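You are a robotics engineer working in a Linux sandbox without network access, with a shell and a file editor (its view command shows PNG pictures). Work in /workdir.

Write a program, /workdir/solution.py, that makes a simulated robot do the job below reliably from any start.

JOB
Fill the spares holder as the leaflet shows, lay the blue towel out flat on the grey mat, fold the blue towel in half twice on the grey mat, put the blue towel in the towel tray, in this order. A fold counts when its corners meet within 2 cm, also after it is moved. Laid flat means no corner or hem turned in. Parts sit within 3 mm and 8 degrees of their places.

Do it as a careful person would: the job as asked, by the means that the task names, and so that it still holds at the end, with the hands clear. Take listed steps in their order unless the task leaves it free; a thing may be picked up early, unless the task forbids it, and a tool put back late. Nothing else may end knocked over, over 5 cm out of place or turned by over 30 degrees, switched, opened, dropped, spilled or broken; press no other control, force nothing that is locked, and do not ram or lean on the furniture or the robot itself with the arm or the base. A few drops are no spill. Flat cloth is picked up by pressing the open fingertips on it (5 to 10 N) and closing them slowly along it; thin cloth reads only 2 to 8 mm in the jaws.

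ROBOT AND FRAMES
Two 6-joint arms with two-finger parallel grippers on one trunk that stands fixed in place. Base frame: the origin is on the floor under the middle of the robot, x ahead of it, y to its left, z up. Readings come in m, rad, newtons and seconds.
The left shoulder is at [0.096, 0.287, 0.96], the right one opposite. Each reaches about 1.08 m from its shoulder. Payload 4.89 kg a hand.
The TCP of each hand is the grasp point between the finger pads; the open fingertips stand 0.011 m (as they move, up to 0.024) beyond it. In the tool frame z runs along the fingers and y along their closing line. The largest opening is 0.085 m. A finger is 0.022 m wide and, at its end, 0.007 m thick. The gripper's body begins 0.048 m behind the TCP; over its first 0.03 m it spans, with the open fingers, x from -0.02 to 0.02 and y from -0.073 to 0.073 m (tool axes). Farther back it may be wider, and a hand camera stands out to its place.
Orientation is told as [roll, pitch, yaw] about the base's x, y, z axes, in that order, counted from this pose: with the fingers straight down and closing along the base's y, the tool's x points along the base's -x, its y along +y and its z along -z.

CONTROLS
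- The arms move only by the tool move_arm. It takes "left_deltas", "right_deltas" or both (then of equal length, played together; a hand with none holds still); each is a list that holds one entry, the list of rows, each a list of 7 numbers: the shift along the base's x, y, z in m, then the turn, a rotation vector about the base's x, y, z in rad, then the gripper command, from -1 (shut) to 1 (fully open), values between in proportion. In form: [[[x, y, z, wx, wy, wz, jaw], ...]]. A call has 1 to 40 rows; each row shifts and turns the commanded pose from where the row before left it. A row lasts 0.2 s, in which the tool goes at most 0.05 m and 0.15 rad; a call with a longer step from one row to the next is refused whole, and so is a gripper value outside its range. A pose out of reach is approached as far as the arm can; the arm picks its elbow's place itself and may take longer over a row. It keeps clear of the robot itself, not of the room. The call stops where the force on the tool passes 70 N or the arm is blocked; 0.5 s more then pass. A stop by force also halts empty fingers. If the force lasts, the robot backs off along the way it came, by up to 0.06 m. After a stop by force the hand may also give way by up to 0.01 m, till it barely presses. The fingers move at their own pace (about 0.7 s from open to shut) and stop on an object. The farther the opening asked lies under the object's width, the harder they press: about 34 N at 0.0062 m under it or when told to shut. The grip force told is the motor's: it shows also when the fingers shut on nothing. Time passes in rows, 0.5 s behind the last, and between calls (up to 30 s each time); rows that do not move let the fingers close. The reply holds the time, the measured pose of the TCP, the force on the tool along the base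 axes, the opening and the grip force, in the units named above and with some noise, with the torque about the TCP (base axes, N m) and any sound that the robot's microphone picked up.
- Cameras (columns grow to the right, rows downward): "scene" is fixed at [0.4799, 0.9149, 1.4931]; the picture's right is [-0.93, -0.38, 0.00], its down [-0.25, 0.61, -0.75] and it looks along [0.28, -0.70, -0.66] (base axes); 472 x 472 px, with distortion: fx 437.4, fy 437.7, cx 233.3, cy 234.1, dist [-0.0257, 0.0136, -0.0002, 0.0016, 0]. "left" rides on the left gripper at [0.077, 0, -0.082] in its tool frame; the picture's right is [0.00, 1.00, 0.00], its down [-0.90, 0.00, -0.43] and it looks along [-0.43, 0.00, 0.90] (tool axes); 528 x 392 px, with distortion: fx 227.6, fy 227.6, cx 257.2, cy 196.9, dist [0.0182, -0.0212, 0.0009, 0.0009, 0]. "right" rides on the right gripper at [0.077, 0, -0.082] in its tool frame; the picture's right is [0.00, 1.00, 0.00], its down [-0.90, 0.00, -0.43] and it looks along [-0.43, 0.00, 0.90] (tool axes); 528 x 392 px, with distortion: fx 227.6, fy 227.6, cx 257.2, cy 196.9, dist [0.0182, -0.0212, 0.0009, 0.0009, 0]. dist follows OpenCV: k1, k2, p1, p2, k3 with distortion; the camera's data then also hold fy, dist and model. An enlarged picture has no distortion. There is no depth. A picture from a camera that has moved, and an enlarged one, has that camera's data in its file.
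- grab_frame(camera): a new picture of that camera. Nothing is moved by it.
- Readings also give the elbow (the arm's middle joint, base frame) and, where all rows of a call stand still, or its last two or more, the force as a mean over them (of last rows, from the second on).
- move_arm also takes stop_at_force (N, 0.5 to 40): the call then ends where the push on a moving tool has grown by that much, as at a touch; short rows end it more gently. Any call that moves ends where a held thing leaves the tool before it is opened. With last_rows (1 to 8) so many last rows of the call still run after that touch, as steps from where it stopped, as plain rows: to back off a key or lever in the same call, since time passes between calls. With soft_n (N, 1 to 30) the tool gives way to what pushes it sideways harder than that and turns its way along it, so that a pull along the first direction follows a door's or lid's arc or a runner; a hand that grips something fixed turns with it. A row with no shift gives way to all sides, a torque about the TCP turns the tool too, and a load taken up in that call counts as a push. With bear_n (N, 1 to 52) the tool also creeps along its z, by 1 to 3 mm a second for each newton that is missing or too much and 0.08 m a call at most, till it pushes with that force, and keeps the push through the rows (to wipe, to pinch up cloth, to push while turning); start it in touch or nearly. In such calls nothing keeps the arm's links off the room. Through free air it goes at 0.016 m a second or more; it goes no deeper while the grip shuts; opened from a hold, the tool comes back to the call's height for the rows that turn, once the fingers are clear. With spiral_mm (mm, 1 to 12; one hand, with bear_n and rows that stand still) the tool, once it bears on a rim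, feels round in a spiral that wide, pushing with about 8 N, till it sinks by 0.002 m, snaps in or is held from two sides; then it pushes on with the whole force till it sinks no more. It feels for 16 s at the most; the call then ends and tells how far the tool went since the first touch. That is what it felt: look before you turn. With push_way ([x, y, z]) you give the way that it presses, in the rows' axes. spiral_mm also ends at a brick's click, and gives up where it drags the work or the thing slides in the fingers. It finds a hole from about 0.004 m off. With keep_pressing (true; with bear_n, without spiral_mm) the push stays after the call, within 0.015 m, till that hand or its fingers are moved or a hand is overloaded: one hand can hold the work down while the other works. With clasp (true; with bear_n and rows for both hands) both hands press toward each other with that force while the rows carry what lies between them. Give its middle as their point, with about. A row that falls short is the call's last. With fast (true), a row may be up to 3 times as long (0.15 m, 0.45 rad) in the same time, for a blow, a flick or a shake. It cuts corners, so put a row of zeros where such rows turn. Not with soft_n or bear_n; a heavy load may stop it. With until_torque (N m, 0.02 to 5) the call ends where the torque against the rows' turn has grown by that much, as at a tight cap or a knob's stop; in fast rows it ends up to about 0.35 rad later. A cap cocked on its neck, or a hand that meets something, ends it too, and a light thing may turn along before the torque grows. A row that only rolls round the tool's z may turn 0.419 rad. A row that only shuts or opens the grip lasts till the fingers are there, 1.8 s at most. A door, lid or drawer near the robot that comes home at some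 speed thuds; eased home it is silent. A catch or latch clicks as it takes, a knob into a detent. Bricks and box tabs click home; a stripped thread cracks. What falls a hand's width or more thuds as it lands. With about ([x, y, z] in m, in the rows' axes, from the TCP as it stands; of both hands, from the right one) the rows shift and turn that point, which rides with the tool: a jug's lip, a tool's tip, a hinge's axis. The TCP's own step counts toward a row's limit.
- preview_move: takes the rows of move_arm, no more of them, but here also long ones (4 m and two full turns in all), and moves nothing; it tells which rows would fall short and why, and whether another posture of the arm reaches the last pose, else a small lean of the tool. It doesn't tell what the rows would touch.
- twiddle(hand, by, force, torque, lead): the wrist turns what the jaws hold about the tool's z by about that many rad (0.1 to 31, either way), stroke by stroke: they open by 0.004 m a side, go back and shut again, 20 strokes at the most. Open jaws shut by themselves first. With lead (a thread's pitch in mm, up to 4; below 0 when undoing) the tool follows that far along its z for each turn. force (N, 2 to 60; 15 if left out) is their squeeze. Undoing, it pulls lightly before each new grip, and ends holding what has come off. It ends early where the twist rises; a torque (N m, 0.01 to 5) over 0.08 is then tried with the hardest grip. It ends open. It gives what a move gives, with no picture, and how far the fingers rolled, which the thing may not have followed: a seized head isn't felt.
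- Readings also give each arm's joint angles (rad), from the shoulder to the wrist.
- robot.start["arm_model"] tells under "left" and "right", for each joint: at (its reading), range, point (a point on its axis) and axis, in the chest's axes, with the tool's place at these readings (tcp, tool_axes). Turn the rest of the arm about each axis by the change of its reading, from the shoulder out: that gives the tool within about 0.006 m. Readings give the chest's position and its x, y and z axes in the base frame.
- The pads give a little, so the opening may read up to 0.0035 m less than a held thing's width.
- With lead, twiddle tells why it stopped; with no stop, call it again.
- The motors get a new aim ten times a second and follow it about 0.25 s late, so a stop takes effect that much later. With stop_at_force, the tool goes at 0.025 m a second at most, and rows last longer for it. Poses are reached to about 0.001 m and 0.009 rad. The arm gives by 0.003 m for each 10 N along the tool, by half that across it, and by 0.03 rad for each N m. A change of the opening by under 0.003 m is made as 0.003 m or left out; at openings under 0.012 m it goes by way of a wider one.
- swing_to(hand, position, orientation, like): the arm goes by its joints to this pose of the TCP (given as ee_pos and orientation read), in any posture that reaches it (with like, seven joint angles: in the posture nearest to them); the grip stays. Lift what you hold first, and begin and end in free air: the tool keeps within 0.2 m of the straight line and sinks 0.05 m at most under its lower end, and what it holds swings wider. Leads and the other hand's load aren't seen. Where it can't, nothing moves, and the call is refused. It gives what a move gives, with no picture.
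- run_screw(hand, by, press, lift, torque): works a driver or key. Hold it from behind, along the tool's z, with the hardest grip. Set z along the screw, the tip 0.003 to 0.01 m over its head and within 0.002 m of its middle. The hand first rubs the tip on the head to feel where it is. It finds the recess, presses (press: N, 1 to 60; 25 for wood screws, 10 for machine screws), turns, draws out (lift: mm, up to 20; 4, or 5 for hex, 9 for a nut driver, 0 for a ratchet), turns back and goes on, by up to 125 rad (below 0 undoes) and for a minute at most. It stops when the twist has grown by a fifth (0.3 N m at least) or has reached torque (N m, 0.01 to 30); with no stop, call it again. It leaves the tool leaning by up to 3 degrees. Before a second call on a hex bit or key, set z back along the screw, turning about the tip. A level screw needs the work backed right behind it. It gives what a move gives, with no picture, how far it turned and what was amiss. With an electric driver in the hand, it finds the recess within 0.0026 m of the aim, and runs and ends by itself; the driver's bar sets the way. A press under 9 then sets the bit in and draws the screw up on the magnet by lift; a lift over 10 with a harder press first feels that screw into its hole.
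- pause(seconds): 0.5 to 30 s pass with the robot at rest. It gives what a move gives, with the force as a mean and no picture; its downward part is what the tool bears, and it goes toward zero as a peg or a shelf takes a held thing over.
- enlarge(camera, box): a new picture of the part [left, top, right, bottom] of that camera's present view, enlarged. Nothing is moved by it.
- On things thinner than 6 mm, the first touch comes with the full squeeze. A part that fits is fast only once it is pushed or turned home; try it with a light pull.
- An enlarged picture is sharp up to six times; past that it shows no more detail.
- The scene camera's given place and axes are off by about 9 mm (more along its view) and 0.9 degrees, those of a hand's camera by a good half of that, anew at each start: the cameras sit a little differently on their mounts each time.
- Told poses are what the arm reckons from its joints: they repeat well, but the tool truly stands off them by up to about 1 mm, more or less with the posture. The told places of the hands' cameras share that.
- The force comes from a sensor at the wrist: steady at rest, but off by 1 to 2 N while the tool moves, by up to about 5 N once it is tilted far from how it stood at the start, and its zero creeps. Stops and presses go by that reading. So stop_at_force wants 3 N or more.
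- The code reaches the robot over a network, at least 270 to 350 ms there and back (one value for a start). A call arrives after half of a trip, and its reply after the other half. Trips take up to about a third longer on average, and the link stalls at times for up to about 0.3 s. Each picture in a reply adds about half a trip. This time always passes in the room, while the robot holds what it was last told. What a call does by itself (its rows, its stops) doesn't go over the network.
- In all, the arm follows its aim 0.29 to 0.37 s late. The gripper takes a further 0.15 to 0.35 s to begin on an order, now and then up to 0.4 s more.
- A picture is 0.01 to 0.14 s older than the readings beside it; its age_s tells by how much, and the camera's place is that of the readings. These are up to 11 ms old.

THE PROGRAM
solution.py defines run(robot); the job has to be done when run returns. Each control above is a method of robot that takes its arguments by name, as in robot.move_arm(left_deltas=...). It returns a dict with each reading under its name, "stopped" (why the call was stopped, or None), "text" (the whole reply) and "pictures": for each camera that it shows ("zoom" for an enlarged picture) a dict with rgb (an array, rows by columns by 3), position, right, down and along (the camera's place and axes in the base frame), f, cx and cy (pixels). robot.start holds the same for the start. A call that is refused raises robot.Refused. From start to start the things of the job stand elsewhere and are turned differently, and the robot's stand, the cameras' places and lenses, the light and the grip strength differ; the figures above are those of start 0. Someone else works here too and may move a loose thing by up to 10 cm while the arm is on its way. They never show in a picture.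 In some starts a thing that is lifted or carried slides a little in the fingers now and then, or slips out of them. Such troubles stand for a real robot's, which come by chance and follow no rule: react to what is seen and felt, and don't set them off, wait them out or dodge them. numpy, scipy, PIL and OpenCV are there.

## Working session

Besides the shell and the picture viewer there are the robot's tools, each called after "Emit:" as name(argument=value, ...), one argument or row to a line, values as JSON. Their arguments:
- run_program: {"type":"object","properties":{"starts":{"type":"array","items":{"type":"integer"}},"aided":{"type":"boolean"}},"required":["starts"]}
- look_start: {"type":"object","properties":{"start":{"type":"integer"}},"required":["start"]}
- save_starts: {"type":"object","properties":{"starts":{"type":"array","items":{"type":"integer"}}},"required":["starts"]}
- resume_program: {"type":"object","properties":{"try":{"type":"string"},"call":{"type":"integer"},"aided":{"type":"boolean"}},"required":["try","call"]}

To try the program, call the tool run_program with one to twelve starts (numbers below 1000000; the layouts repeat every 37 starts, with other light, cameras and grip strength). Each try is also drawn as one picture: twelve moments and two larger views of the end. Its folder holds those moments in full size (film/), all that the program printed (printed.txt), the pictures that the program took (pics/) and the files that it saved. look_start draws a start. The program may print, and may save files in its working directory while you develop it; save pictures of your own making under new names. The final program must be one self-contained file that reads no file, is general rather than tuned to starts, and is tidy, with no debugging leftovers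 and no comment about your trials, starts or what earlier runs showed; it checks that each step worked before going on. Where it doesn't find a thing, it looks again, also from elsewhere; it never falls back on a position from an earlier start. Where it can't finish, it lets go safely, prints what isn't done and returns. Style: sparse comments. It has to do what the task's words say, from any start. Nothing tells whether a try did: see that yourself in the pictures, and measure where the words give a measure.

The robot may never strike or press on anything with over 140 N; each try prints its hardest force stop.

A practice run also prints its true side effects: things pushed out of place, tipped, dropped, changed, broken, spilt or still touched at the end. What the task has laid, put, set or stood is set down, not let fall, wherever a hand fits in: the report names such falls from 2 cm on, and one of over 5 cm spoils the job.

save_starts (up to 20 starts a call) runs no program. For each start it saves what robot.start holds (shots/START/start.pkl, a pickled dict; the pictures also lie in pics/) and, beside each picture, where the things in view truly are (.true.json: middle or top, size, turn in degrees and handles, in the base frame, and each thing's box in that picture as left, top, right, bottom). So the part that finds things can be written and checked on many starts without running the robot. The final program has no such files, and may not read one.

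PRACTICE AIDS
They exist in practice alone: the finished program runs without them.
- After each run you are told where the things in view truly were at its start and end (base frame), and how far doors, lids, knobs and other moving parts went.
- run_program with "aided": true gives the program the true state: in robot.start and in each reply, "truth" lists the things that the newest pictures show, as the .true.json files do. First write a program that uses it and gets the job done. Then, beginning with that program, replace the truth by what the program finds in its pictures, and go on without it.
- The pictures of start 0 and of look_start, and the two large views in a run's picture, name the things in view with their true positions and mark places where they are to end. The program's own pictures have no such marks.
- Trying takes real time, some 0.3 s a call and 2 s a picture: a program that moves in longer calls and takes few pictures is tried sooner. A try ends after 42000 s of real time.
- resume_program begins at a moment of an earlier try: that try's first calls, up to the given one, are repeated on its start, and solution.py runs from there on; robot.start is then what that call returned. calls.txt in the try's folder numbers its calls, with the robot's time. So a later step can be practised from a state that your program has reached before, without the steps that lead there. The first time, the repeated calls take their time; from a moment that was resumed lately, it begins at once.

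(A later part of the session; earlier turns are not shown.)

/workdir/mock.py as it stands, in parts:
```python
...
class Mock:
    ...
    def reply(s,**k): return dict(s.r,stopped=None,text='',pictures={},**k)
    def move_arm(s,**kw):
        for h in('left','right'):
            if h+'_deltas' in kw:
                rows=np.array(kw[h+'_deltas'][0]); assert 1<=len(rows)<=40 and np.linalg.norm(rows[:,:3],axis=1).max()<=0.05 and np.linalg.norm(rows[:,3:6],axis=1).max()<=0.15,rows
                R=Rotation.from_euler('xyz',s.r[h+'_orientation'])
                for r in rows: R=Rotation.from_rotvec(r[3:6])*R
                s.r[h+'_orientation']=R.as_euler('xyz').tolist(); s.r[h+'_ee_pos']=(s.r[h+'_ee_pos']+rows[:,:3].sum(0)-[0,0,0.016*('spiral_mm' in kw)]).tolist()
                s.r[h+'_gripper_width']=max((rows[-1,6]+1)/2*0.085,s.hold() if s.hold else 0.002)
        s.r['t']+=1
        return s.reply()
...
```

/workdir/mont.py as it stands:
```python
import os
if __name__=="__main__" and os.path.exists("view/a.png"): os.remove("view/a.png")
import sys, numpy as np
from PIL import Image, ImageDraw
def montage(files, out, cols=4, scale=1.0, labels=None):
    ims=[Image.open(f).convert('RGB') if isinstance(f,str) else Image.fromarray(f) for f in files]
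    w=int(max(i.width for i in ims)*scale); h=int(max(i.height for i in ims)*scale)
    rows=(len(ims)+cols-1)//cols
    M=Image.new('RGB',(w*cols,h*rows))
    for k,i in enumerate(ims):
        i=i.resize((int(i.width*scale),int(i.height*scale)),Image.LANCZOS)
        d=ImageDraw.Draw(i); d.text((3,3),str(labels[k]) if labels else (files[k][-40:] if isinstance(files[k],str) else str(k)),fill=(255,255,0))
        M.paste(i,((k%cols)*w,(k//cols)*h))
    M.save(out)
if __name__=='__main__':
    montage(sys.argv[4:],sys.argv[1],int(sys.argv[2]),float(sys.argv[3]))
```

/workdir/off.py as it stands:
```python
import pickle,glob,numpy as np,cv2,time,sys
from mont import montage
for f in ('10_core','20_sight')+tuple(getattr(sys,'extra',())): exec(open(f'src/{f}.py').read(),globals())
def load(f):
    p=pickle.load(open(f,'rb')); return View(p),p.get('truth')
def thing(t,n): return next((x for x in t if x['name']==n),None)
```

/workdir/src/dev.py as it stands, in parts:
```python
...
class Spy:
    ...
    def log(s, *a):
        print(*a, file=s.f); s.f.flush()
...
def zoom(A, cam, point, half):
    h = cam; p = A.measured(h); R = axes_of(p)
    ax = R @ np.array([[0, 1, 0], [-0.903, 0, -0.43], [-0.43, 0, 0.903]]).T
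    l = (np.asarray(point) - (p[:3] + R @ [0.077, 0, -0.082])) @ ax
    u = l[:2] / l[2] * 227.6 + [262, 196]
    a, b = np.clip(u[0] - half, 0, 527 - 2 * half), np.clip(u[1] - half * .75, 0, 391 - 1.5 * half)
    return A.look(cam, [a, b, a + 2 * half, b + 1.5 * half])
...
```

Emit:
run_program(
  starts=[1,4,6,7,8,12,13,19,28,31],
  aided=true,
)

```text
start 1: the program ran to its end; ended at 310 s after 131 calls; force stops 0; side effects: none; picture: runs/018_start1/film.png
truly, at the start (base frame, m): wide torch cup middle [0.852, 0.4, 0.764], turned 67.0 degrees; wide torch cup middle [0.722, 0.393, 0.764], turned 57.0 degrees; gas lens middle [0.736, 0.456, 0.762], turned 146.0 degrees; gas lens middle [0.787, 0.414, 0.762], turned -144.0 degrees; gas lens middle [0.733, 0.592, 0.762], turned -129.0 degrees; small torch cup middle [0.798, 0.487, 0.763], turned -155.0 degrees; small torch cup middle [0.705, 0.335, 0.763], turned -107.0 degrees; small torch cup middle [0.808, 0.338, 0.763], turned -169.0 degrees; torch back cap middle [0.764, 0.343, 0.761], turned 23.0 degrees; torch back cap middle [0.684, 0.545, 0.761], turned 102.0 degrees; blue towel middle [0.762, -0.237, 0.755], its own corners [[0.732, -0.249, 0.741], [0.699, -0.292, 0.762], [0.716, -0.276, 0.753], [0.849, -0.139, 0.741]], 28% lying open; grey mat top [0.871, 0.1, 0.744], turned -90.0 degrees; towel tray top [1.021, -0.245, 0.744], turned -90.0 degrees
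truly, at the end (base frame, m): wide torch cup middle [0.946, 0.522, 0.769], turned 76.0 degrees; wide torch cup middle [0.946, 0.475, 0.769], turned 113.0 degrees; gas lens middle [0.945, 0.429, 0.767], turned 146.0 degrees; gas lens middle [0.946, 0.346, 0.767], turned -142.0 degrees; gas lens middle [0.944, 0.387, 0.767], turned -145.0 degrees; small torch cup middle [0.897, 0.478, 0.769], turned -156.0 degrees; small torch cup middle [0.897, 0.522, 0.769], turned -92.0 degrees; small torch cup middle [0.898, 0.435, 0.769], turned -162.0 degrees; torch back cap middle [0.898, 0.389, 0.766], turned 28.0 degrees; torch back cap middle [0.898, 0.345, 0.766], turned 74.0 degrees; blue towel middle [0.762, -0.237, 0.755], its own corners [[0.732, -0.249, 0.741], [0.699, -0.292, 0.762], [0.716, -0.276, 0.753], [0.849, -0.139, 0.741]], 28% lying open; grey mat top [0.871, 0.1, 0.744], turned -90.0 degrees; towel tray top [1.021, -0.245, 0.744], turned -90.0 degrees; leaflet middle [1.166, 0.42, 0.873], turned -89.0 degrees
touch [np.float64(0.7446000479999839), np.float64(0.743400239999344)] [array([0.1, 0.2, 2.8]), array([-1.4, -0.8,  4.2])]

start 4: the program ran to its end; ended at 321 s after 140 calls; force stops 0; side effects: none; picture: runs/018_start4/film.png
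truly, at the start (base frame, m): wide torch cup middle [0.666, 0.243, 0.764], turned 11.0 degrees; wide torch cup middle [0.87, 0.546, 0.764], turned 82.0 degrees; gas lens middle [0.678, 0.339, 0.762], turned -170.0 degrees; gas lens middle [0.681, 0.422, 0.762], turned -151.0 degrees; gas lens middle [0.725, 0.438, 0.762], turned 9.0 degrees; small torch cup middle [0.653, 0.298, 0.763], turned 95.0 degrees; small torch cup middle [0.714, 0.496, 0.763], turned 55.0 degrees; small torch cup middle [0.658, 0.498, 0.763], turned -164.0 degrees; torch back cap middle [0.777, 0.415, 0.761], turned -69.0 degrees; torch back cap middle [0.811, 0.258, 0.761], turned 119.0 degrees; blue towel middle [0.748, -0.35, 0.76], its own corners [[0.714, -0.356, 0.741], [0.72, -0.44, 0.763], [0.685, -0.37, 0.773], [0.824, -0.25, 0.741]], 24% lying open; grey mat top [0.821, 0.0, 0.744], turned -90.0 degrees
truly, at the end (base frame, m): wide torch cup middle [0.895, 0.374, 0.769], turned -56.0 degrees; wide torch cup middle [0.896, 0.422, 0.769], turned 75.0 degrees; gas lens middle [0.896, 0.245, 0.767], turned 172.0 degrees; gas lens middle [0.895, 0.329, 0.767], turned -155.0 degrees; gas lens middle [0.895, 0.288, 0.767], turned -2.0 degrees; small torch cup middle [0.848, 0.423, 0.769], turned 107.0 degrees; small torch cup middle [0.848, 0.379, 0.769], turned 47.0 degrees; small torch cup middle [0.848, 0.335, 0.769], turned -177.0 degrees; torch back cap middle [0.847, 0.289, 0.766], turned -78.0 degrees; torch back cap middle [0.848, 0.246, 0.766], turned 119.0 degrees; blue towel middle [0.748, -0.35, 0.76], its own corners [[0.714, -0.356, 0.741], [0.72, -0.44, 0.763], [0.685, -0.37, 0.773], [0.824, -0.25, 0.741]], 24% lying open; grey mat top [0.821, 0.0, 0.744], turned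 -90.0 degrees; towel tray top [0.971, -0.345, 0.744], turned -90.0 degrees
touch [np.float64(0.743700047999984)] [array([-1.1,  0. ,  4.1]), array([0.3, 0.1, 0.8])]
holder: the wide cup is no longer where it stood

start 6: the program ran to its end; ended at 312 s after 131 calls; force stops 0; side effects: none; picture: runs/018_start6/film.png
truly, at the start (base frame, m): wide torch cup middle [0.788, 0.308, 0.764], turned 91.0 degrees; wide torch cup middle [0.718, 0.379, 0.764], turned -155.0 degrees; gas lens middle [0.709, 0.324, 0.762], turned -46.0 degrees; gas lens middle [0.745, 0.456, 0.762], turned 60.0 degrees; gas lens middle [0.653, 0.358, 0.762], turned -138.0 degrees; small torch cup middle [0.661, 0.484, 0.763], turned 116.0 degrees; small torch cup middle [0.91, 0.536, 0.763], turned -67.0 degrees; small torch cup middle [0.744, 0.508, 0.763], turned -62.0 degrees; torch back cap middle [0.765, 0.417, 0.761], turned 82.0 degrees; torch back cap middle [0.828, 0.262, 0.761], turned -165.0 degrees; blue towel middle [0.714, -0.3, 0.757], its own corners [[0.696, -0.297, 0.741], [0.65, -0.346, 0.762], [0.658, -0.325, 0.76], [0.816, -0.24, 0.741]], 24% lying open; grey mat top [0.821, 0.05, 0.744], turned -90.0 degrees; towel tray top [0.971, -0.295, 0.744], turned -90.0 degrees
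truly, at the end (base frame, m): wide torch cup middle [0.894, 0.472, 0.769], turned 103.0 degrees; wide torch cup middle [0.896, 0.425, 0.769], turned -90.0 degrees; gas lens middle [0.896, 0.38, 0.767], turned -36.0 degrees; gas lens middle [0.895, 0.337, 0.767], turned 75.0 degrees; gas lens middle [0.895, 0.295, 0.767], turned -140.0 degrees; small torch cup middle [0.847, 0.384, 0.769], turned 108.0 degrees; small torch cup middle [0.847, 0.428, 0.769], turned -74.0 degrees; small torch cup middle [0.848, 0.473, 0.769], turned -65.0 degrees; torch back cap middle [0.847, 0.339, 0.766], turned 77.0 degrees; torch back cap middle [0.847, 0.295, 0.766], turned -162.0 degrees; blue towel middle [0.714, -0.3, 0.757], its own corners [[0.696, -0.297, 0.741], [0.65, -0.346, 0.762], [0.658, -0.325, 0.76], [0.816, -0.24, 0.741]], 24% lying open; grey mat top [0.821, 0.05, 0.744], turned -90.0 degrees; towel tray top [0.971, -0.295, 0.744], turned -90.0 degrees
touch [np.float64(0.743800047999984), np.float64(0.743800047999984)] [array([-0.8,  0.3,  4.3]), array([-1.4, -0.8,  5.2])]

start 7: the program ran to its end; ended at 319 s after 131 calls; force stops 0; side effects: none; picture: runs/018_start7/film.png
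truly, at the start (base frame, m): wide torch cup middle [0.728, 0.294, 0.764], turned -89.0 degrees; wide torch cup middle [0.806, 0.317, 0.764], turned 99.0 degrees; gas lens middle [0.72, 0.523, 0.762], turned 103.0 degrees; gas lens middle [0.751, 0.427, 0.762], turned 38.0 degrees; gas lens middle [0.669, 0.302, 0.762], turned -34.0 degrees; small torch cup middle [0.951, 0.441, 0.763], turned 65.0 degrees; small torch cup middle [0.791, 0.407, 0.763], turned 179.0 degrees; small torch cup middle [0.675, 0.231, 0.763], turned -108.0 degrees; torch back cap middle [0.7, 0.479, 0.761], turned 96.0 degrees; torch back cap middle [0.729, 0.368, 0.761], turned 124.0 degrees; blue towel middle [0.71, -0.327, 0.757], its own corners [[0.69, -0.336, 0.741], [0.649, -0.386, 0.767], [0.698, -0.313, 0.778], [0.795, -0.24, 0.741]], 27% lying open; grey mat top [0.821, 0.0, 0.744], turned -90.0 degrees; towel tray top [0.971, -0.345, 0.744], turned -90.0 degrees
truly, at the end (base frame, m): wide torch cup middle [0.894, 0.422, 0.769], turned -77.0 degrees; wide torch cup middle [0.895, 0.374, 0.769], turned 45.0 degrees; gas lens middle [0.895, 0.33, 0.767], turned 102.0 degrees; gas lens middle [0.895, 0.287, 0.767], turned 34.0 degrees; gas lens middle [0.894, 0.246, 0.767], turned -21.0 degrees; small torch cup middle [0.848, 0.335, 0.769], turned 57.0 degrees; small torch cup middle [0.847, 0.422, 0.769], turned -179.0 degrees; small torch cup middle [0.848, 0.379, 0.769], turned -94.0 degrees; torch back cap middle [0.847, 0.289, 0.766], turned 82.0 degrees; torch back cap middle [0.848, 0.246, 0.766], turned 117.0 degrees; blue towel middle [0.71, -0.327, 0.757], its own corners [[0.69, -0.336, 0.741], [0.649, -0.386, 0.767], [0.698, -0.313, 0.778], [0.795, -0.24,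 0.741]], 27% lying open; grey mat top [0.821, 0.0, 0.744], turned -90.0 degrees; towel tray top [0.971, -0.345, 0.744], turned -90.0 degrees; leaflet middle [1.132, 0.347, 0.873], turned -83.0 degrees
touch [np.float64(0.743800047999984), np.float64(0.7435000479999839)] [array([-1.3,  0.5,  4.5]), array([-0.9, -0.5,  5.1])]

start 8: the program ran to its end; ended at 319 s after 131 calls; force stops 0; side effects: none; picture: runs/018_start8/film.png
truly, at the start (base frame, m): wide torch cup middle [0.668, 0.314, 0.764], turned 2.0 degrees; wide torch cup middle [0.735, 0.473, 0.764], turned -166.0 degrees; gas lens middle [0.837, 0.515, 0.762], turned -136.0 degrees; gas lens middle [0.695, 0.389, 0.762], turned -129.0 degrees; gas lens middle [0.754, 0.272, 0.762], turned 14.0 degrees; small torch cup middle [0.851, 0.206, 0.763], turned 160.0 degrees; small torch cup middle [0.758, 0.397, 0.763], turned -149.0 degrees; small torch cup middle [0.74, 0.517, 0.763], turned -92.0 degrees; torch back cap middle [0.634, 0.241, 0.761], turned -77.0 degrees; torch back cap middle [0.641, 0.416, 0.761], turned 123.0 degrees; blue towel middle [0.725, -0.329, 0.756], its own corners [[0.701, -0.334, 0.741], [0.698, -0.406, 0.758], [0.691, -0.37, 0.768], [0.801, -0.249, 0.741]], 28% lying open; grey mat top [0.821, 0.0, 0.744], turned -90.0 degrees; towel tray top [0.971, -0.345, 0.744], turned -90.0 degrees
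truly, at the end (base frame, m): wide torch cup middle [0.894, 0.422, 0.769], turned 13.0 degrees; wide torch cup middle [0.895, 0.374, 0.769], turned 107.0 degrees; gas lens middle [0.895, 0.329, 0.767], turned -145.0 degrees; gas lens middle [0.895, 0.246, 0.767], turned -121.0 degrees; gas lens middle [0.895, 0.288, 0.767], turned 21.0 degrees; small torch cup middle [0.847, 0.334, 0.769], turned 169.0 degrees; small torch cup middle [0.846, 0.422, 0.769], turned -146.0 degrees; small torch cup middle [0.847, 0.378, 0.769], turned -103.0 degrees; torch back cap middle [0.847, 0.289, 0.766], turned -65.0 degrees; torch back cap middle [0.847, 0.246, 0.766], turned 121.0 degrees; blue towel middle [0.725, -0.329, 0.756], its own corners [[0.701, -0.334, 0.741], [0.698, -0.406, 0.758], [0.691, -0.37, 0.768], [0.801, -0.249, 0.741]], 28% lying open; grey mat top [0.821, 0.0, 0.744], turned -90.0 degrees; towel tray top [0.971, -0.345, 0.744], turned -90.0 degrees; leaflet middle [1.117, 0.345, 0.873], turned -91.0 degrees
touch [np.float64(0.743700047999984), np.float64(0.7437002399993441)] [array([-1.3,  0.8,  4.7]), array([-0.4, -0.2,  2.6])]

start 12: the program ran to its end; ended at 310 s after 131 calls; force stops 0; side effects: none; picture: runs/018_start12/film.png
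truly, at the start (base frame, m): wide torch cup middle [0.714, 0.247, 0.764], turned -164.0 degrees; wide torch cup middle [0.702, 0.401, 0.764], turned -145.0 degrees; gas lens middle [0.719, 0.324, 0.762], turned -139.0 degrees; gas lens middle [0.833, 0.334, 0.762], turned -134.0 degrees; gas lens middle [0.721, 0.149, 0.762], turned 71.0 degrees; small torch cup middle [0.901, 0.365, 0.763], turned -31.0 degrees; small torch cup middle [0.81, 0.186, 0.763], turned 43.0 degrees; small torch cup middle [0.765, 0.3, 0.763], turned -9.0 degrees; torch back cap middle [0.853, 0.413, 0.761], turned 40.0 degrees; torch back cap middle [0.812, 0.227, 0.761], turned 82.0 degrees; blue towel middle [0.797, -0.514, 0.756], its own corners [[0.767, -0.522, 0.741], [0.74, -0.575, 0.767], [0.753, -0.545, 0.762], [0.863, -0.417, 0.741]], 28% lying open; grey mat top [0.871, -0.1, 0.744], turned -90.0 degrees; towel tray top [1.021, -0.445, 0.744], turned -90.0 degrees
truly, at the end (base frame, m): wide torch cup middle [0.945, 0.275, 0.769], turned 152.0 degrees; wide torch cup middle [0.946, 0.323, 0.769], turned -149.0 degrees; gas lens middle [0.945, 0.23, 0.767], turned -132.0 degrees; gas lens middle [0.945, 0.187, 0.767], turned -132.0 degrees; gas lens middle [0.945, 0.146, 0.767], turned 91.0 degrees; small torch cup middle [0.898, 0.235, 0.769], turned -120.0 degrees; small torch cup middle [0.898, 0.279, 0.769], turned 91.0 degrees; small torch cup middle [0.898, 0.322, 0.769], turned -6.0 degrees; torch back cap middle [0.897, 0.189, 0.766], turned 25.0 degrees; torch back cap middle [0.898, 0.145, 0.766], turned 79.0 degrees; blue towel middle [0.797, -0.514, 0.756], its own corners [[0.767, -0.522, 0.741], [0.74, -0.575, 0.767], [0.753, -0.545, 0.762], [0.863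, -0.417, 0.741]], 28% lying open; grey mat top [0.871, -0.1, 0.744], turned -90.0 degrees; towel tray top [1.021, -0.445, 0.744], turned -90.0 degrees
touch [np.float64(0.743800047999984), np.float64(0.7439000959998721)] [array([ 0.6, -0.1,  4.7]), array([-0.8,  0.2,  3.8])]

start 13: the program ran to its end; ended at 330 s after 131 calls; force stops 0; side effects: none; picture: runs/018_start13/film.png
truly, at the start (base frame, m): wide torch cup middle [0.681, 0.172, 0.764], turned -5.0 degrees; wide torch cup middle [0.804, 0.175, 0.764], turned 165.0 degrees; gas lens middle [1.019, 0.408, 0.762], turned -10.0 degrees; gas lens middle [0.8, 0.269, 0.762], turned -66.0 degrees; gas lens middle [0.738, 0.233, 0.762], turned -155.0 degrees; small torch cup middle [0.716, 0.283, 0.763], turned -84.0 degrees; small torch cup middle [0.788, 0.226, 0.763], turned -172.0 degrees; small torch cup middle [0.691, 0.231, 0.763], turned 41.0 degrees; torch back cap middle [0.846, 0.182, 0.761], turned 9.0 degrees; torch back cap middle [0.759, 0.368, 0.761], turned 25.0 degrees; blue towel middle [0.753, -0.431, 0.755], its own corners [[0.729, -0.438, 0.741], [0.697, -0.497, 0.755], [0.7, -0.474, 0.755], [0.839, -0.344, 0.741]], 27% lying open; grey mat top [0.871, -0.05, 0.744], turned -90.0 degrees; towel tray top [1.021, -0.395, 0.744], turned -90.0 degrees
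truly, at the end (base frame, m): wide torch cup middle [0.946, 0.372, 0.769], turned 11.0 degrees; wide torch cup middle [0.946, 0.324, 0.769], turned 127.0 degrees; gas lens middle [0.944, 0.196, 0.767], turned -10.0 degrees; gas lens middle [0.945, 0.238, 0.767], turned -101.0 degrees; gas lens middle [0.945, 0.279, 0.767], turned -147.0 degrees; small torch cup middle [0.898, 0.285, 0.769], turned -82.0 degrees; small torch cup middle [0.898, 0.328, 0.769], turned -163.0 degrees; small torch cup middle [0.896, 0.372, 0.769], turned 56.0 degrees; torch back cap middle [0.898, 0.196, 0.766], turned 1.0 degrees; torch back cap middle [0.897, 0.239, 0.766], turned 18.0 degrees; blue towel middle [0.753, -0.431, 0.755], its own corners [[0.729, -0.438, 0.741], [0.697, -0.497, 0.755], [0.7, -0.474, 0.755], [0.839, -0.344, 0.741]], 27% lying open; grey mat top [0.871, -0.05, 0.744], turned -90.0 degrees; towel tray top [1.021, -0.395, 0.744], turned -90.0 degrees
touch [np.float64(0.744000095999872), np.float64(0.7435999999999999)] [array([-0.3,  0.5,  4.5]), array([-0.8,  0.2,  4.6])]

start 19: the program ran to its end; ended at 307 s after 131 calls; force stops 0; side effects: none; picture: runs/018_start19/film.png
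truly, at the start (base frame, m): wide torch cup middle [0.651, 0.367, 0.764], turned 50.0 degrees; wide torch cup middle [0.776, 0.382, 0.764], turned 86.0 degrees; gas lens middle [0.706, 0.47, 0.762], turned -30.0 degrees; gas lens middle [0.63, 0.444, 0.762], turned -24.0 degrees; gas lens middle [0.736, 0.28, 0.762], turned -95.0 degrees; small torch cup middle [0.667, 0.316, 0.763], turned -151.0 degrees; small torch cup middle [0.706, 0.597, 0.763], turned -159.0 degrees; small torch cup middle [0.708, 0.326, 0.763], turned 24.0 degrees; torch back cap middle [0.963, 0.502, 0.761], turned -1.0 degrees; torch back cap middle [0.66, 0.523, 0.761], turned 165.0 degrees; blue towel middle [0.719, -0.338, 0.756], its own corners [[0.696, -0.332, 0.741], [0.666, -0.412, 0.741], [0.664, -0.367, 0.754], [0.836, -0.295, 0.741]], 29% lying open; grey mat top [0.821, 0.05, 0.744], turned -90.0 degrees; towel tray top [0.971, -0.295, 0.744], turned -90.0 degrees
truly, at the end (base frame, m): wide torch cup middle [0.895, 0.425, 0.769], turned 116.0 degrees; wide torch cup middle [0.895, 0.472, 0.769], turned 93.0 degrees; gas lens middle [0.896, 0.379, 0.767], turned -33.0 degrees; gas lens middle [0.895, 0.295, 0.767], turned -51.0 degrees; gas lens middle [0.895, 0.337, 0.767], turned -65.0 degrees; small torch cup middle [0.847, 0.428, 0.769], turned -90.0 degrees; small torch cup middle [0.848, 0.473, 0.769], turned -169.0 degrees; small torch cup middle [0.848, 0.385, 0.769], turned 90.0 degrees; torch back cap middle [0.847, 0.295, 0.766], turned -15.0 degrees; torch back cap middle [0.847, 0.339, 0.766], turned 149.0 degrees; blue towel middle [0.719, -0.338, 0.756], its own corners [[0.696, -0.332, 0.741], [0.666, -0.412, 0.741], [0.664, -0.367, 0.754], [0.836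, -0.295, 0.741]], 29% lying open; grey mat top [0.821, 0.05, 0.744], turned -90.0 degrees; towel tray top [0.971, -0.295, 0.744], turned -90.0 degrees; leaflet middle [1.144, 0.391, 0.873], turned -92.0 degrees
touch [np.float64(0.744200095999872), np.float64(0.742800047999984)] [array([-0.2,  0. ,  3.1]), array([-0.5, -0.3,  2.6])]

start 28: the program ran to its end; ended at 341 s after 131 calls; force stops 0; side effects: none; picture: runs/018_start28/film.png
truly, at the start (base frame, m): wide torch cup middle [0.722, 0.424, 0.764], turned -14.0 degrees; wide torch cup middle [0.671, 0.111, 0.764], turned 36.0 degrees; gas lens middle [0.692, 0.291, 0.762], turned -81.0 degrees; gas lens middle [0.85, 0.417, 0.762], turned -165.0 degrees; gas lens middle [0.703, 0.185, 0.762], turned -57.0 degrees; small torch cup middle [0.799, 0.166, 0.763], turned -12.0 degrees; small torch cup middle [0.735, 0.324, 0.763], turned 115.0 degrees; small torch cup middle [0.905, 0.108, 0.763], turned 158.0 degrees; torch back cap middle [0.788, 0.242, 0.761], turned 12.0 degrees; torch back cap middle [0.756, 0.264, 0.761], turned 84.0 degrees; blue towel middle [0.796, -0.504, 0.757], its own corners [[0.765, -0.509, 0.741], [0.76, -0.588, 0.764], [0.869, -0.526, 0.757], [0.884, -0.418, 0.741]], 32% lying open; grey mat top [0.871, -0.1, 0.744], turned -90.0 degrees; towel tray top [1.021, -0.445, 0.744], turned -90.0 degrees
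truly, at the end (base frame, m): wide torch cup middle [0.945, 0.323, 0.769], turned -21.0 degrees; wide torch cup middle [0.946, 0.275, 0.769], turned 53.0 degrees; gas lens middle [0.946, 0.187, 0.767], turned -62.0 degrees; gas lens middle [0.946, 0.229, 0.767], turned -160.0 degrees; gas lens middle [0.946, 0.146, 0.767], turned -33.0 degrees; small torch cup middle [0.898, 0.323, 0.769], turned 1.0 degrees; small torch cup middle [0.897, 0.278, 0.769], turned 114.0 degrees; small torch cup middle [0.898, 0.234, 0.769], turned 177.0 degrees; torch back cap middle [0.896, 0.189, 0.766], turned 11.0 degrees; torch back cap middle [0.897, 0.146, 0.766], turned 79.0 degrees; blue towel middle [0.796, -0.504, 0.757], its own corners [[0.765, -0.509, 0.741], [0.76, -0.588, 0.764], [0.869, -0.526, 0.757], [0.884, -0.418, 0.741]], 32% lying open; grey mat top [0.871, -0.1, 0.744], turned -90.0 degrees; towel tray top [1.021, -0.445, 0.744], turned -90.0 degrees
touch [np.float64(0.744000095999872), np.float64(0.7444)] [array([-0.3,  1. ,  4.8]), array([-0.9,  0.4,  4.5])]

start 31: the program ran to its end; ended at 330 s after 142 calls; force stops 0; side effects: none; picture: runs/018_start31/film.png
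truly, at the start (base frame, m): wide torch cup middle [0.957, 0.56, 0.764], turned 154.0 degrees; wide torch cup middle [0.742, 0.35, 0.764], turned -159.0 degrees; gas lens middle [0.742, 0.503, 0.762], turned 112.0 degrees; gas lens middle [0.804, 0.375, 0.762], turned -148.0 degrees; gas lens middle [0.712, 0.43, 0.762], turned -144.0 degrees; small torch cup middle [0.863, 0.302, 0.763], turned -42.0 degrees; small torch cup middle [0.685, 0.376, 0.763], turned -150.0 degrees; small torch cup middle [0.791, 0.6, 0.763], turned 63.0 degrees; torch back cap middle [0.684, 0.523, 0.761], turned -146.0 degrees; torch back cap middle [0.793, 0.472, 0.761], turned 102.0 degrees; blue towel middle [0.772, -0.263, 0.76], its own corners [[0.753, -0.272, 0.742], [0.714, -0.302, 0.762], [0.715, -0.309, 0.762], [0.84, -0.168, 0.741]], 22% lying open; grey mat top [0.871, 0.05, 0.744], turned -90.0 degrees; towel tray top [1.022, -0.281, 0.744], turned -91.0 degrees
truly, at the end (base frame, m): wide torch cup middle [0.945, 0.424, 0.769], turned -153.0 degrees; wide torch cup middle [0.946, 0.473, 0.769], turned -148.0 degrees; gas lens middle [0.946, 0.337, 0.767], turned 103.0 degrees; gas lens middle [0.946, 0.379, 0.767], turned -143.0 degrees; gas lens middle [0.945, 0.295, 0.767], turned -148.0 degrees; small torch cup middle [0.898, 0.384, 0.769], turned -36.0 degrees; small torch cup middle [0.898, 0.429, 0.769], turned -135.0 degrees; small torch cup middle [0.897, 0.472, 0.769], turned 54.0 degrees; torch back cap middle [0.897, 0.295, 0.766], turned -173.0 degrees; torch back cap middle [0.897, 0.34, 0.766], turned 93.0 degrees; blue towel middle [0.772, -0.263, 0.76], its own corners [[0.753, -0.272, 0.742], [0.714, -0.302, 0.762], [0.715, -0.309, 0.762],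 [0.84, -0.168, 0.741]], 22% lying open; grey mat top [0.871, 0.05, 0.744], turned -90.0 degrees; towel tray top [1.022, -0.281, 0.744], turned -91.0 degrees
touch [np.float64(0.743900047999984), np.float64(0.7438)] [array([-1.4,  0.2,  4.2]), array([-0.2, -0.8,  4.4])]
holder: the fingers met something beside the small cup
```

```bash
cd /workdir
for s in 4 31; do echo == $s; grep -n -B7 -A3 '# trouble' runs/018_start$s/log.txt | cut -c1-330; done; echo; grep -h -A8 '# pick' runs/018_start13/log.txt | sed -E 's/move_arm//' | cut -c1-330 | head -11; tail -1 runs/018_start13/log.txt | cut -c1-200; grep -h wall runs/018_start13/log.txt | tail -1 | cut -c1-50
python3 - <<'E'
import glob,re,numpy as np
D={}
for f in glob.glob('/workdir/runs/018*/log.txt'):
    for l in open(f):
        if l.startswith('# pick'):
            k=' '.join(l.split()[3:5]); D.setdefault(k,{}).setdefault('err',[]).append(eval(l.split('err')[1])); D[k].setdefault('score',[]).append([float(x) for x in l.split(']')[1].split()[:3]])
        if l.startswith('# held'): D[k].setdefault('held',[]).append([float(l.split()[3])*1000])
        if l.startswith('# hole'): D[k].setdefault('hole',[]).append([float(x) for x in re.findall(r'-?\d+\.\d*',l)])
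        if l.startswith('# sunk'): D[k].setdefault('sunk',[]).append([float(x) for x in re.findall(r'-?\d+\.\d*',l)])
np.set_printoptions(suppress=True,linewidth=200)
for k,d in D.items():
    print(k)
    for n,v in d.items(): v=np.array(v); print('  ',n,'min',np.round(v.min(0),3),'med',np.round(np.median(v,0),3),'max',np.round(v.max(0),3))
E
```

```text
== 4
23-22 move_arm wall 41 t 40.9 | l [0.7801, 0.1997, 1.0014] F [0.5, -1.0, 0.0] w 0.0852 
24-23 enlarge wall 42 towel [[0.714, -0.356, 0.741], [0.72, -0.44, 0.763], [0.685, -0.37, 0.773], [0.824, -0.25, 0.741]] open 0.24 top 0.801
25-24 move_arm wall 45 t 46.3 | l [0.7499, 0.479, 1.0008] F [0.2, -0.1, -1.3] w 0.0852 
26-25 enlarge wall 46 towel [[0.714, -0.356, 0.741], [0.72, -0.44, 0.763], [0.685, -0.37, 0.773], [0.824, -0.25, 0.741]] open 0.24 top 0.801
27-# parts 25 [('s', 0.82, 'up', ''), ('s', 0.8, 'up', ''), ('s', 0.8, 'up', ''), ('b', 0.77, 'up', ''), ('g', 0.64, 'up', ''), ('b', 0.63, 'up', ''), ('w', 0.62, 'up', ''), ('g', 0.61, 'up', ''), ('w', 0.58, 'up', ''), ('g', 0.58, 'up', '')] [0.0514 0.3344] 0.0
28-26 move_arm wall 50 t 50.7 | l [0.6638, 0.2429, 0.8432] F [0.4, -0.3, -0.5] w 0.0604 
29-27 enlarge wall 51 towel [[0.714, -0.356, 0.741], [0.72, -0.44, 0.763], [0.685, -0.37, 0.773], [0.824, -0.25, 0.741]] open 0.24 top 0.801
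30:# trouble 27 the wide cup is no longer where it stood
31-28 move_arm wall 52 t 53.0 | l [0.6637, 0.2428, 0.8452] F [0.1, -0.6, -1.3] w 0.0364 
32-29 move_arm wall 54 t 55.6 | l [0.6798, 0.3793, 1.0005] F [0.6, -0.1, -0.9] w 0.0852 
33-30 enlarge wall 55 towel [[0.714, -0.356, 0.741], [0.72, -0.44, 0.763], [0.685, -0.37, 0.773], [0.824, -0.25, 0.741]] open 0.24 top 0.801
== 31
124-# sunk 94 [-2.    0.3  13.64]
125-95 move_arm wall 253 t 227.9 | l [0.9003, 0.4286, 0.8446] F [-0.3, 0.3, 0.4] w 0.0244 
126-96 move_arm wall 255 t 229.8 | l [0.8643, 0.3017, 0.8434] F [0.0, 0.5, 0.4] w 0.0604 
127-97 enlarge wall 255 towel [[0.753, -0.272, 0.742], [0.714, -0.302, 0.762], [0.715, -0.309, 0.762], [0.84, -0.168, 0.741]] open 0.22 top 0.799
128-# pick 97 small cup [0.8644 0.3015 0.74  ] 0.7617 -0.001 0.0 -0.1461 -0.0414 err [-1.4, 0.5]
129-98 move_arm wall 257 t 232.7 | l [0.8652, 0.3017, 0.8192] F [-0.1, 0.0, 0.4] w 0.0252 
130-99 move_arm wall 259 t 235.5 | l [0.8649, 0.3018, 0.7819] F [-0.1, -0.1, 1.3] w 0.0252 {'stop_at_force': 5} STOP stopped in row 8 (left hand): the force on the tool changed by as much as was asked; the commanded pose now lies on the row's line, as far along as the tool got
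131:# trouble 99 the fingers met something beside the small cup
132-100 move_arm wall 261 t 237.4 | l [0.8646, 0.3016, 0.8453] F [0.0, 0.2, 0.1] w 0.0252 
133-101 move_arm wall 262 t 239.6 | l [0.7318, 0.4303, 0.9999] F [0.3, 0.3, 0.3] w 0.0852 
134-102 enlarge wall 263 towel [[0.753, -0.272, 0.742], [0.714, -0.302, 0.762], [0.715, -0.309, 0.762], [0.84, -0.168, 0.741]] open 0.22 top 0.799

# pick 27 wide cup [0.6818 0.1722 0.74  ] 0.7299 0.0144 0.0 -0.3804 -0.0533 err [-0.8, -0.2]
28  wall 57 t 50.6 | l [0.6819, 0.1724, 0.8193] F [-0.4, -0.1, -0.2] w 0.0371 
29  wall 59 t 53.2 | l [0.6819, 0.1727, 0.7802] F [-0.2, -0.1, -0.2] w 0.0371 {'stop_at_force': 5}
30  wall 60 t 55.0 | l [0.6819, 0.1727, 0.7804] F [0.0, 0.2, -0.1] w 0.0296 
# held 30 0.0296 0.03
31  wall 64 t 58.5 | l [0.9459, 0.3728, 0.8479] F [-0.6, -0.1, -0.1] w 0.0296 
32 enlarge wall 65 towel [[0.729, -0.438, 0.741], [0.697, -0.497, 0.755], [0.7, -0.474, 0.755], [0.839, -0.344, 0.741]] open 0.27 top 0.784
# hole 32 [-0.6  0.5  0. ] 0.6931 slide 0.4 0.5925 0.0296
33  wall 67 t 60.8 | l [0.9455, 0.3734, 0.8025] F [-0.2, 0.1, -0.1] w 0.0296 
--
# pick 37 wide cup [0.8049 0.175  0.74  ] 0.7424 0.0115 0.0 -0.3144 -0.9801 err [-0.9, -0.0]
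# parts 131 [] [0.0531 0.3345] -0.0087
131 enlarge wall 368 towel [[0.729, -0.438, 0.741]
wide cup
   err min [-1.5 -0.8] med [-0.5 -0.2] max [0.2 0.6]
   score min [ 0.514 -0.001  0.   ] med [0.729 0.013 0.   ] max [0.834 0.014 0.12 ]
   held min [29.5] med [29.7] max [30.1]
   hole min [-1.3   -0.8    0.     0.531 -1.9    0.375  0.03 ] med [-0.05   0.3    0.     0.697  0.5    0.544  0.03 ] max [0.4   0.8   0.    0.874 2.6   0.644 0.03 ]
   sunk min [-1.63 -0.5  13.09] med [-0.05   0.75  13.715] max [ 1.9   2.   14.69]
gas lens
   err min [-1.5 -1.2] med [-0.6  -0.25] max [0.  0.5]
   score min [0.79  0.009 0.   ] med [0.865 0.013 0.   ] max [0.939 0.014 0.25 ]
   held min [9.9] med [10.] max [10.1]
   hole min [-1.    -0.9    0.     0.748 -2.6    0.217  0.01 ] med [-0.1    0.     0.     0.84   0.35   0.668  0.01 ] max [0.9  0.6  0.   0.87 2.6  0.83 0.01]
   sunk min [-3.45 -1.8  12.81] med [ 0.4    0.885 14.01 ] max [ 4.25  2.4  15.26]
small cup
   err min [-1.5 -1. ] med [-0.6 -0.3] max [0.2 0.6]
   score min [ 0.676 -0.001  0.   ] med [0.874 0.014 0.   ] max [0.982 0.014 0.   ]
   held min [17.5] med [17.85] max [18.1]
   hole min [-0.9   -0.5    0.     0.854 -1.6    0.233  0.018] med [-0.1    0.1    0.     0.883  0.5    0.417  0.018] max [0.5   0.8   0.    0.899 3.5   0.578 0.018]
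   sunk min [-2.2  -0.9  12.74] med [-1.05  0.6  13.79] max [ 0.9   1.8  14.24]
back cap
   err min [-1.1 -1. ] med [-0.6  -0.25] max [-0.2  0.4]
   score min [ 0.724 -0.001  0.   ] med [0.874 0.014 0.   ] max [0.947 0.014 0.12 ]
   held min [14.7] med [14.75] max [15.]
   hole min [-0.9   -0.8    0.     0.853 -1.3    0.385  0.015] med [-0.1   -0.2    0.     0.867  0.4    0.79   0.015] max [1.    0.4   0.    0.887 2.5   0.847 0.015]
   sunk min [-1.9 -0.3 12.6] med [-0.15  1.05 13.8 ] max [ 1.   1.8 14.6]
```

```bash
cd /workdir && python3 - <<'E'
import pickle,glob,numpy as np
from mont import montage
fs=glob.glob('runs/018_start4/p027*')+sorted(glob.glob('runs/018_start13/p[01]*zoom.pkl'))[0:3]+[sorted(glob.glob('runs/018_start13/p[01]*zoom.pkl'))[k] for k in (4,8,14,22,23,24,25)]+glob.glob('runs/018_start31/p097*')
montage([np.ascontiguousarray(pickle.load(open(f,'rb'))['rgb'][::-1,::-1]) for f in fs],'view/a.png',4,0.65,[f[9:] for f in fs])
E
head -1 runs/018_start4/log.txt | cut -c1-50; grep mounts runs/018_start4/log.txt
```

```text
1 move_arm wall 2 t 2.4 | l [0.6594, 0.2019, 1.080
# mounts {'left': [0.00311, 0.00187, 0.00283, -0.00634, 0.00417, -0.00201], 'right': [-0.00249, -0.00366, -0.00566, -0.00062, 0.00546, -0.00467]} grey {'left': [124.0, 128.0, 128.0], 'right': [130.0, 143.0, 151.0]} mat [0.8200000000000001, 0.0]
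```

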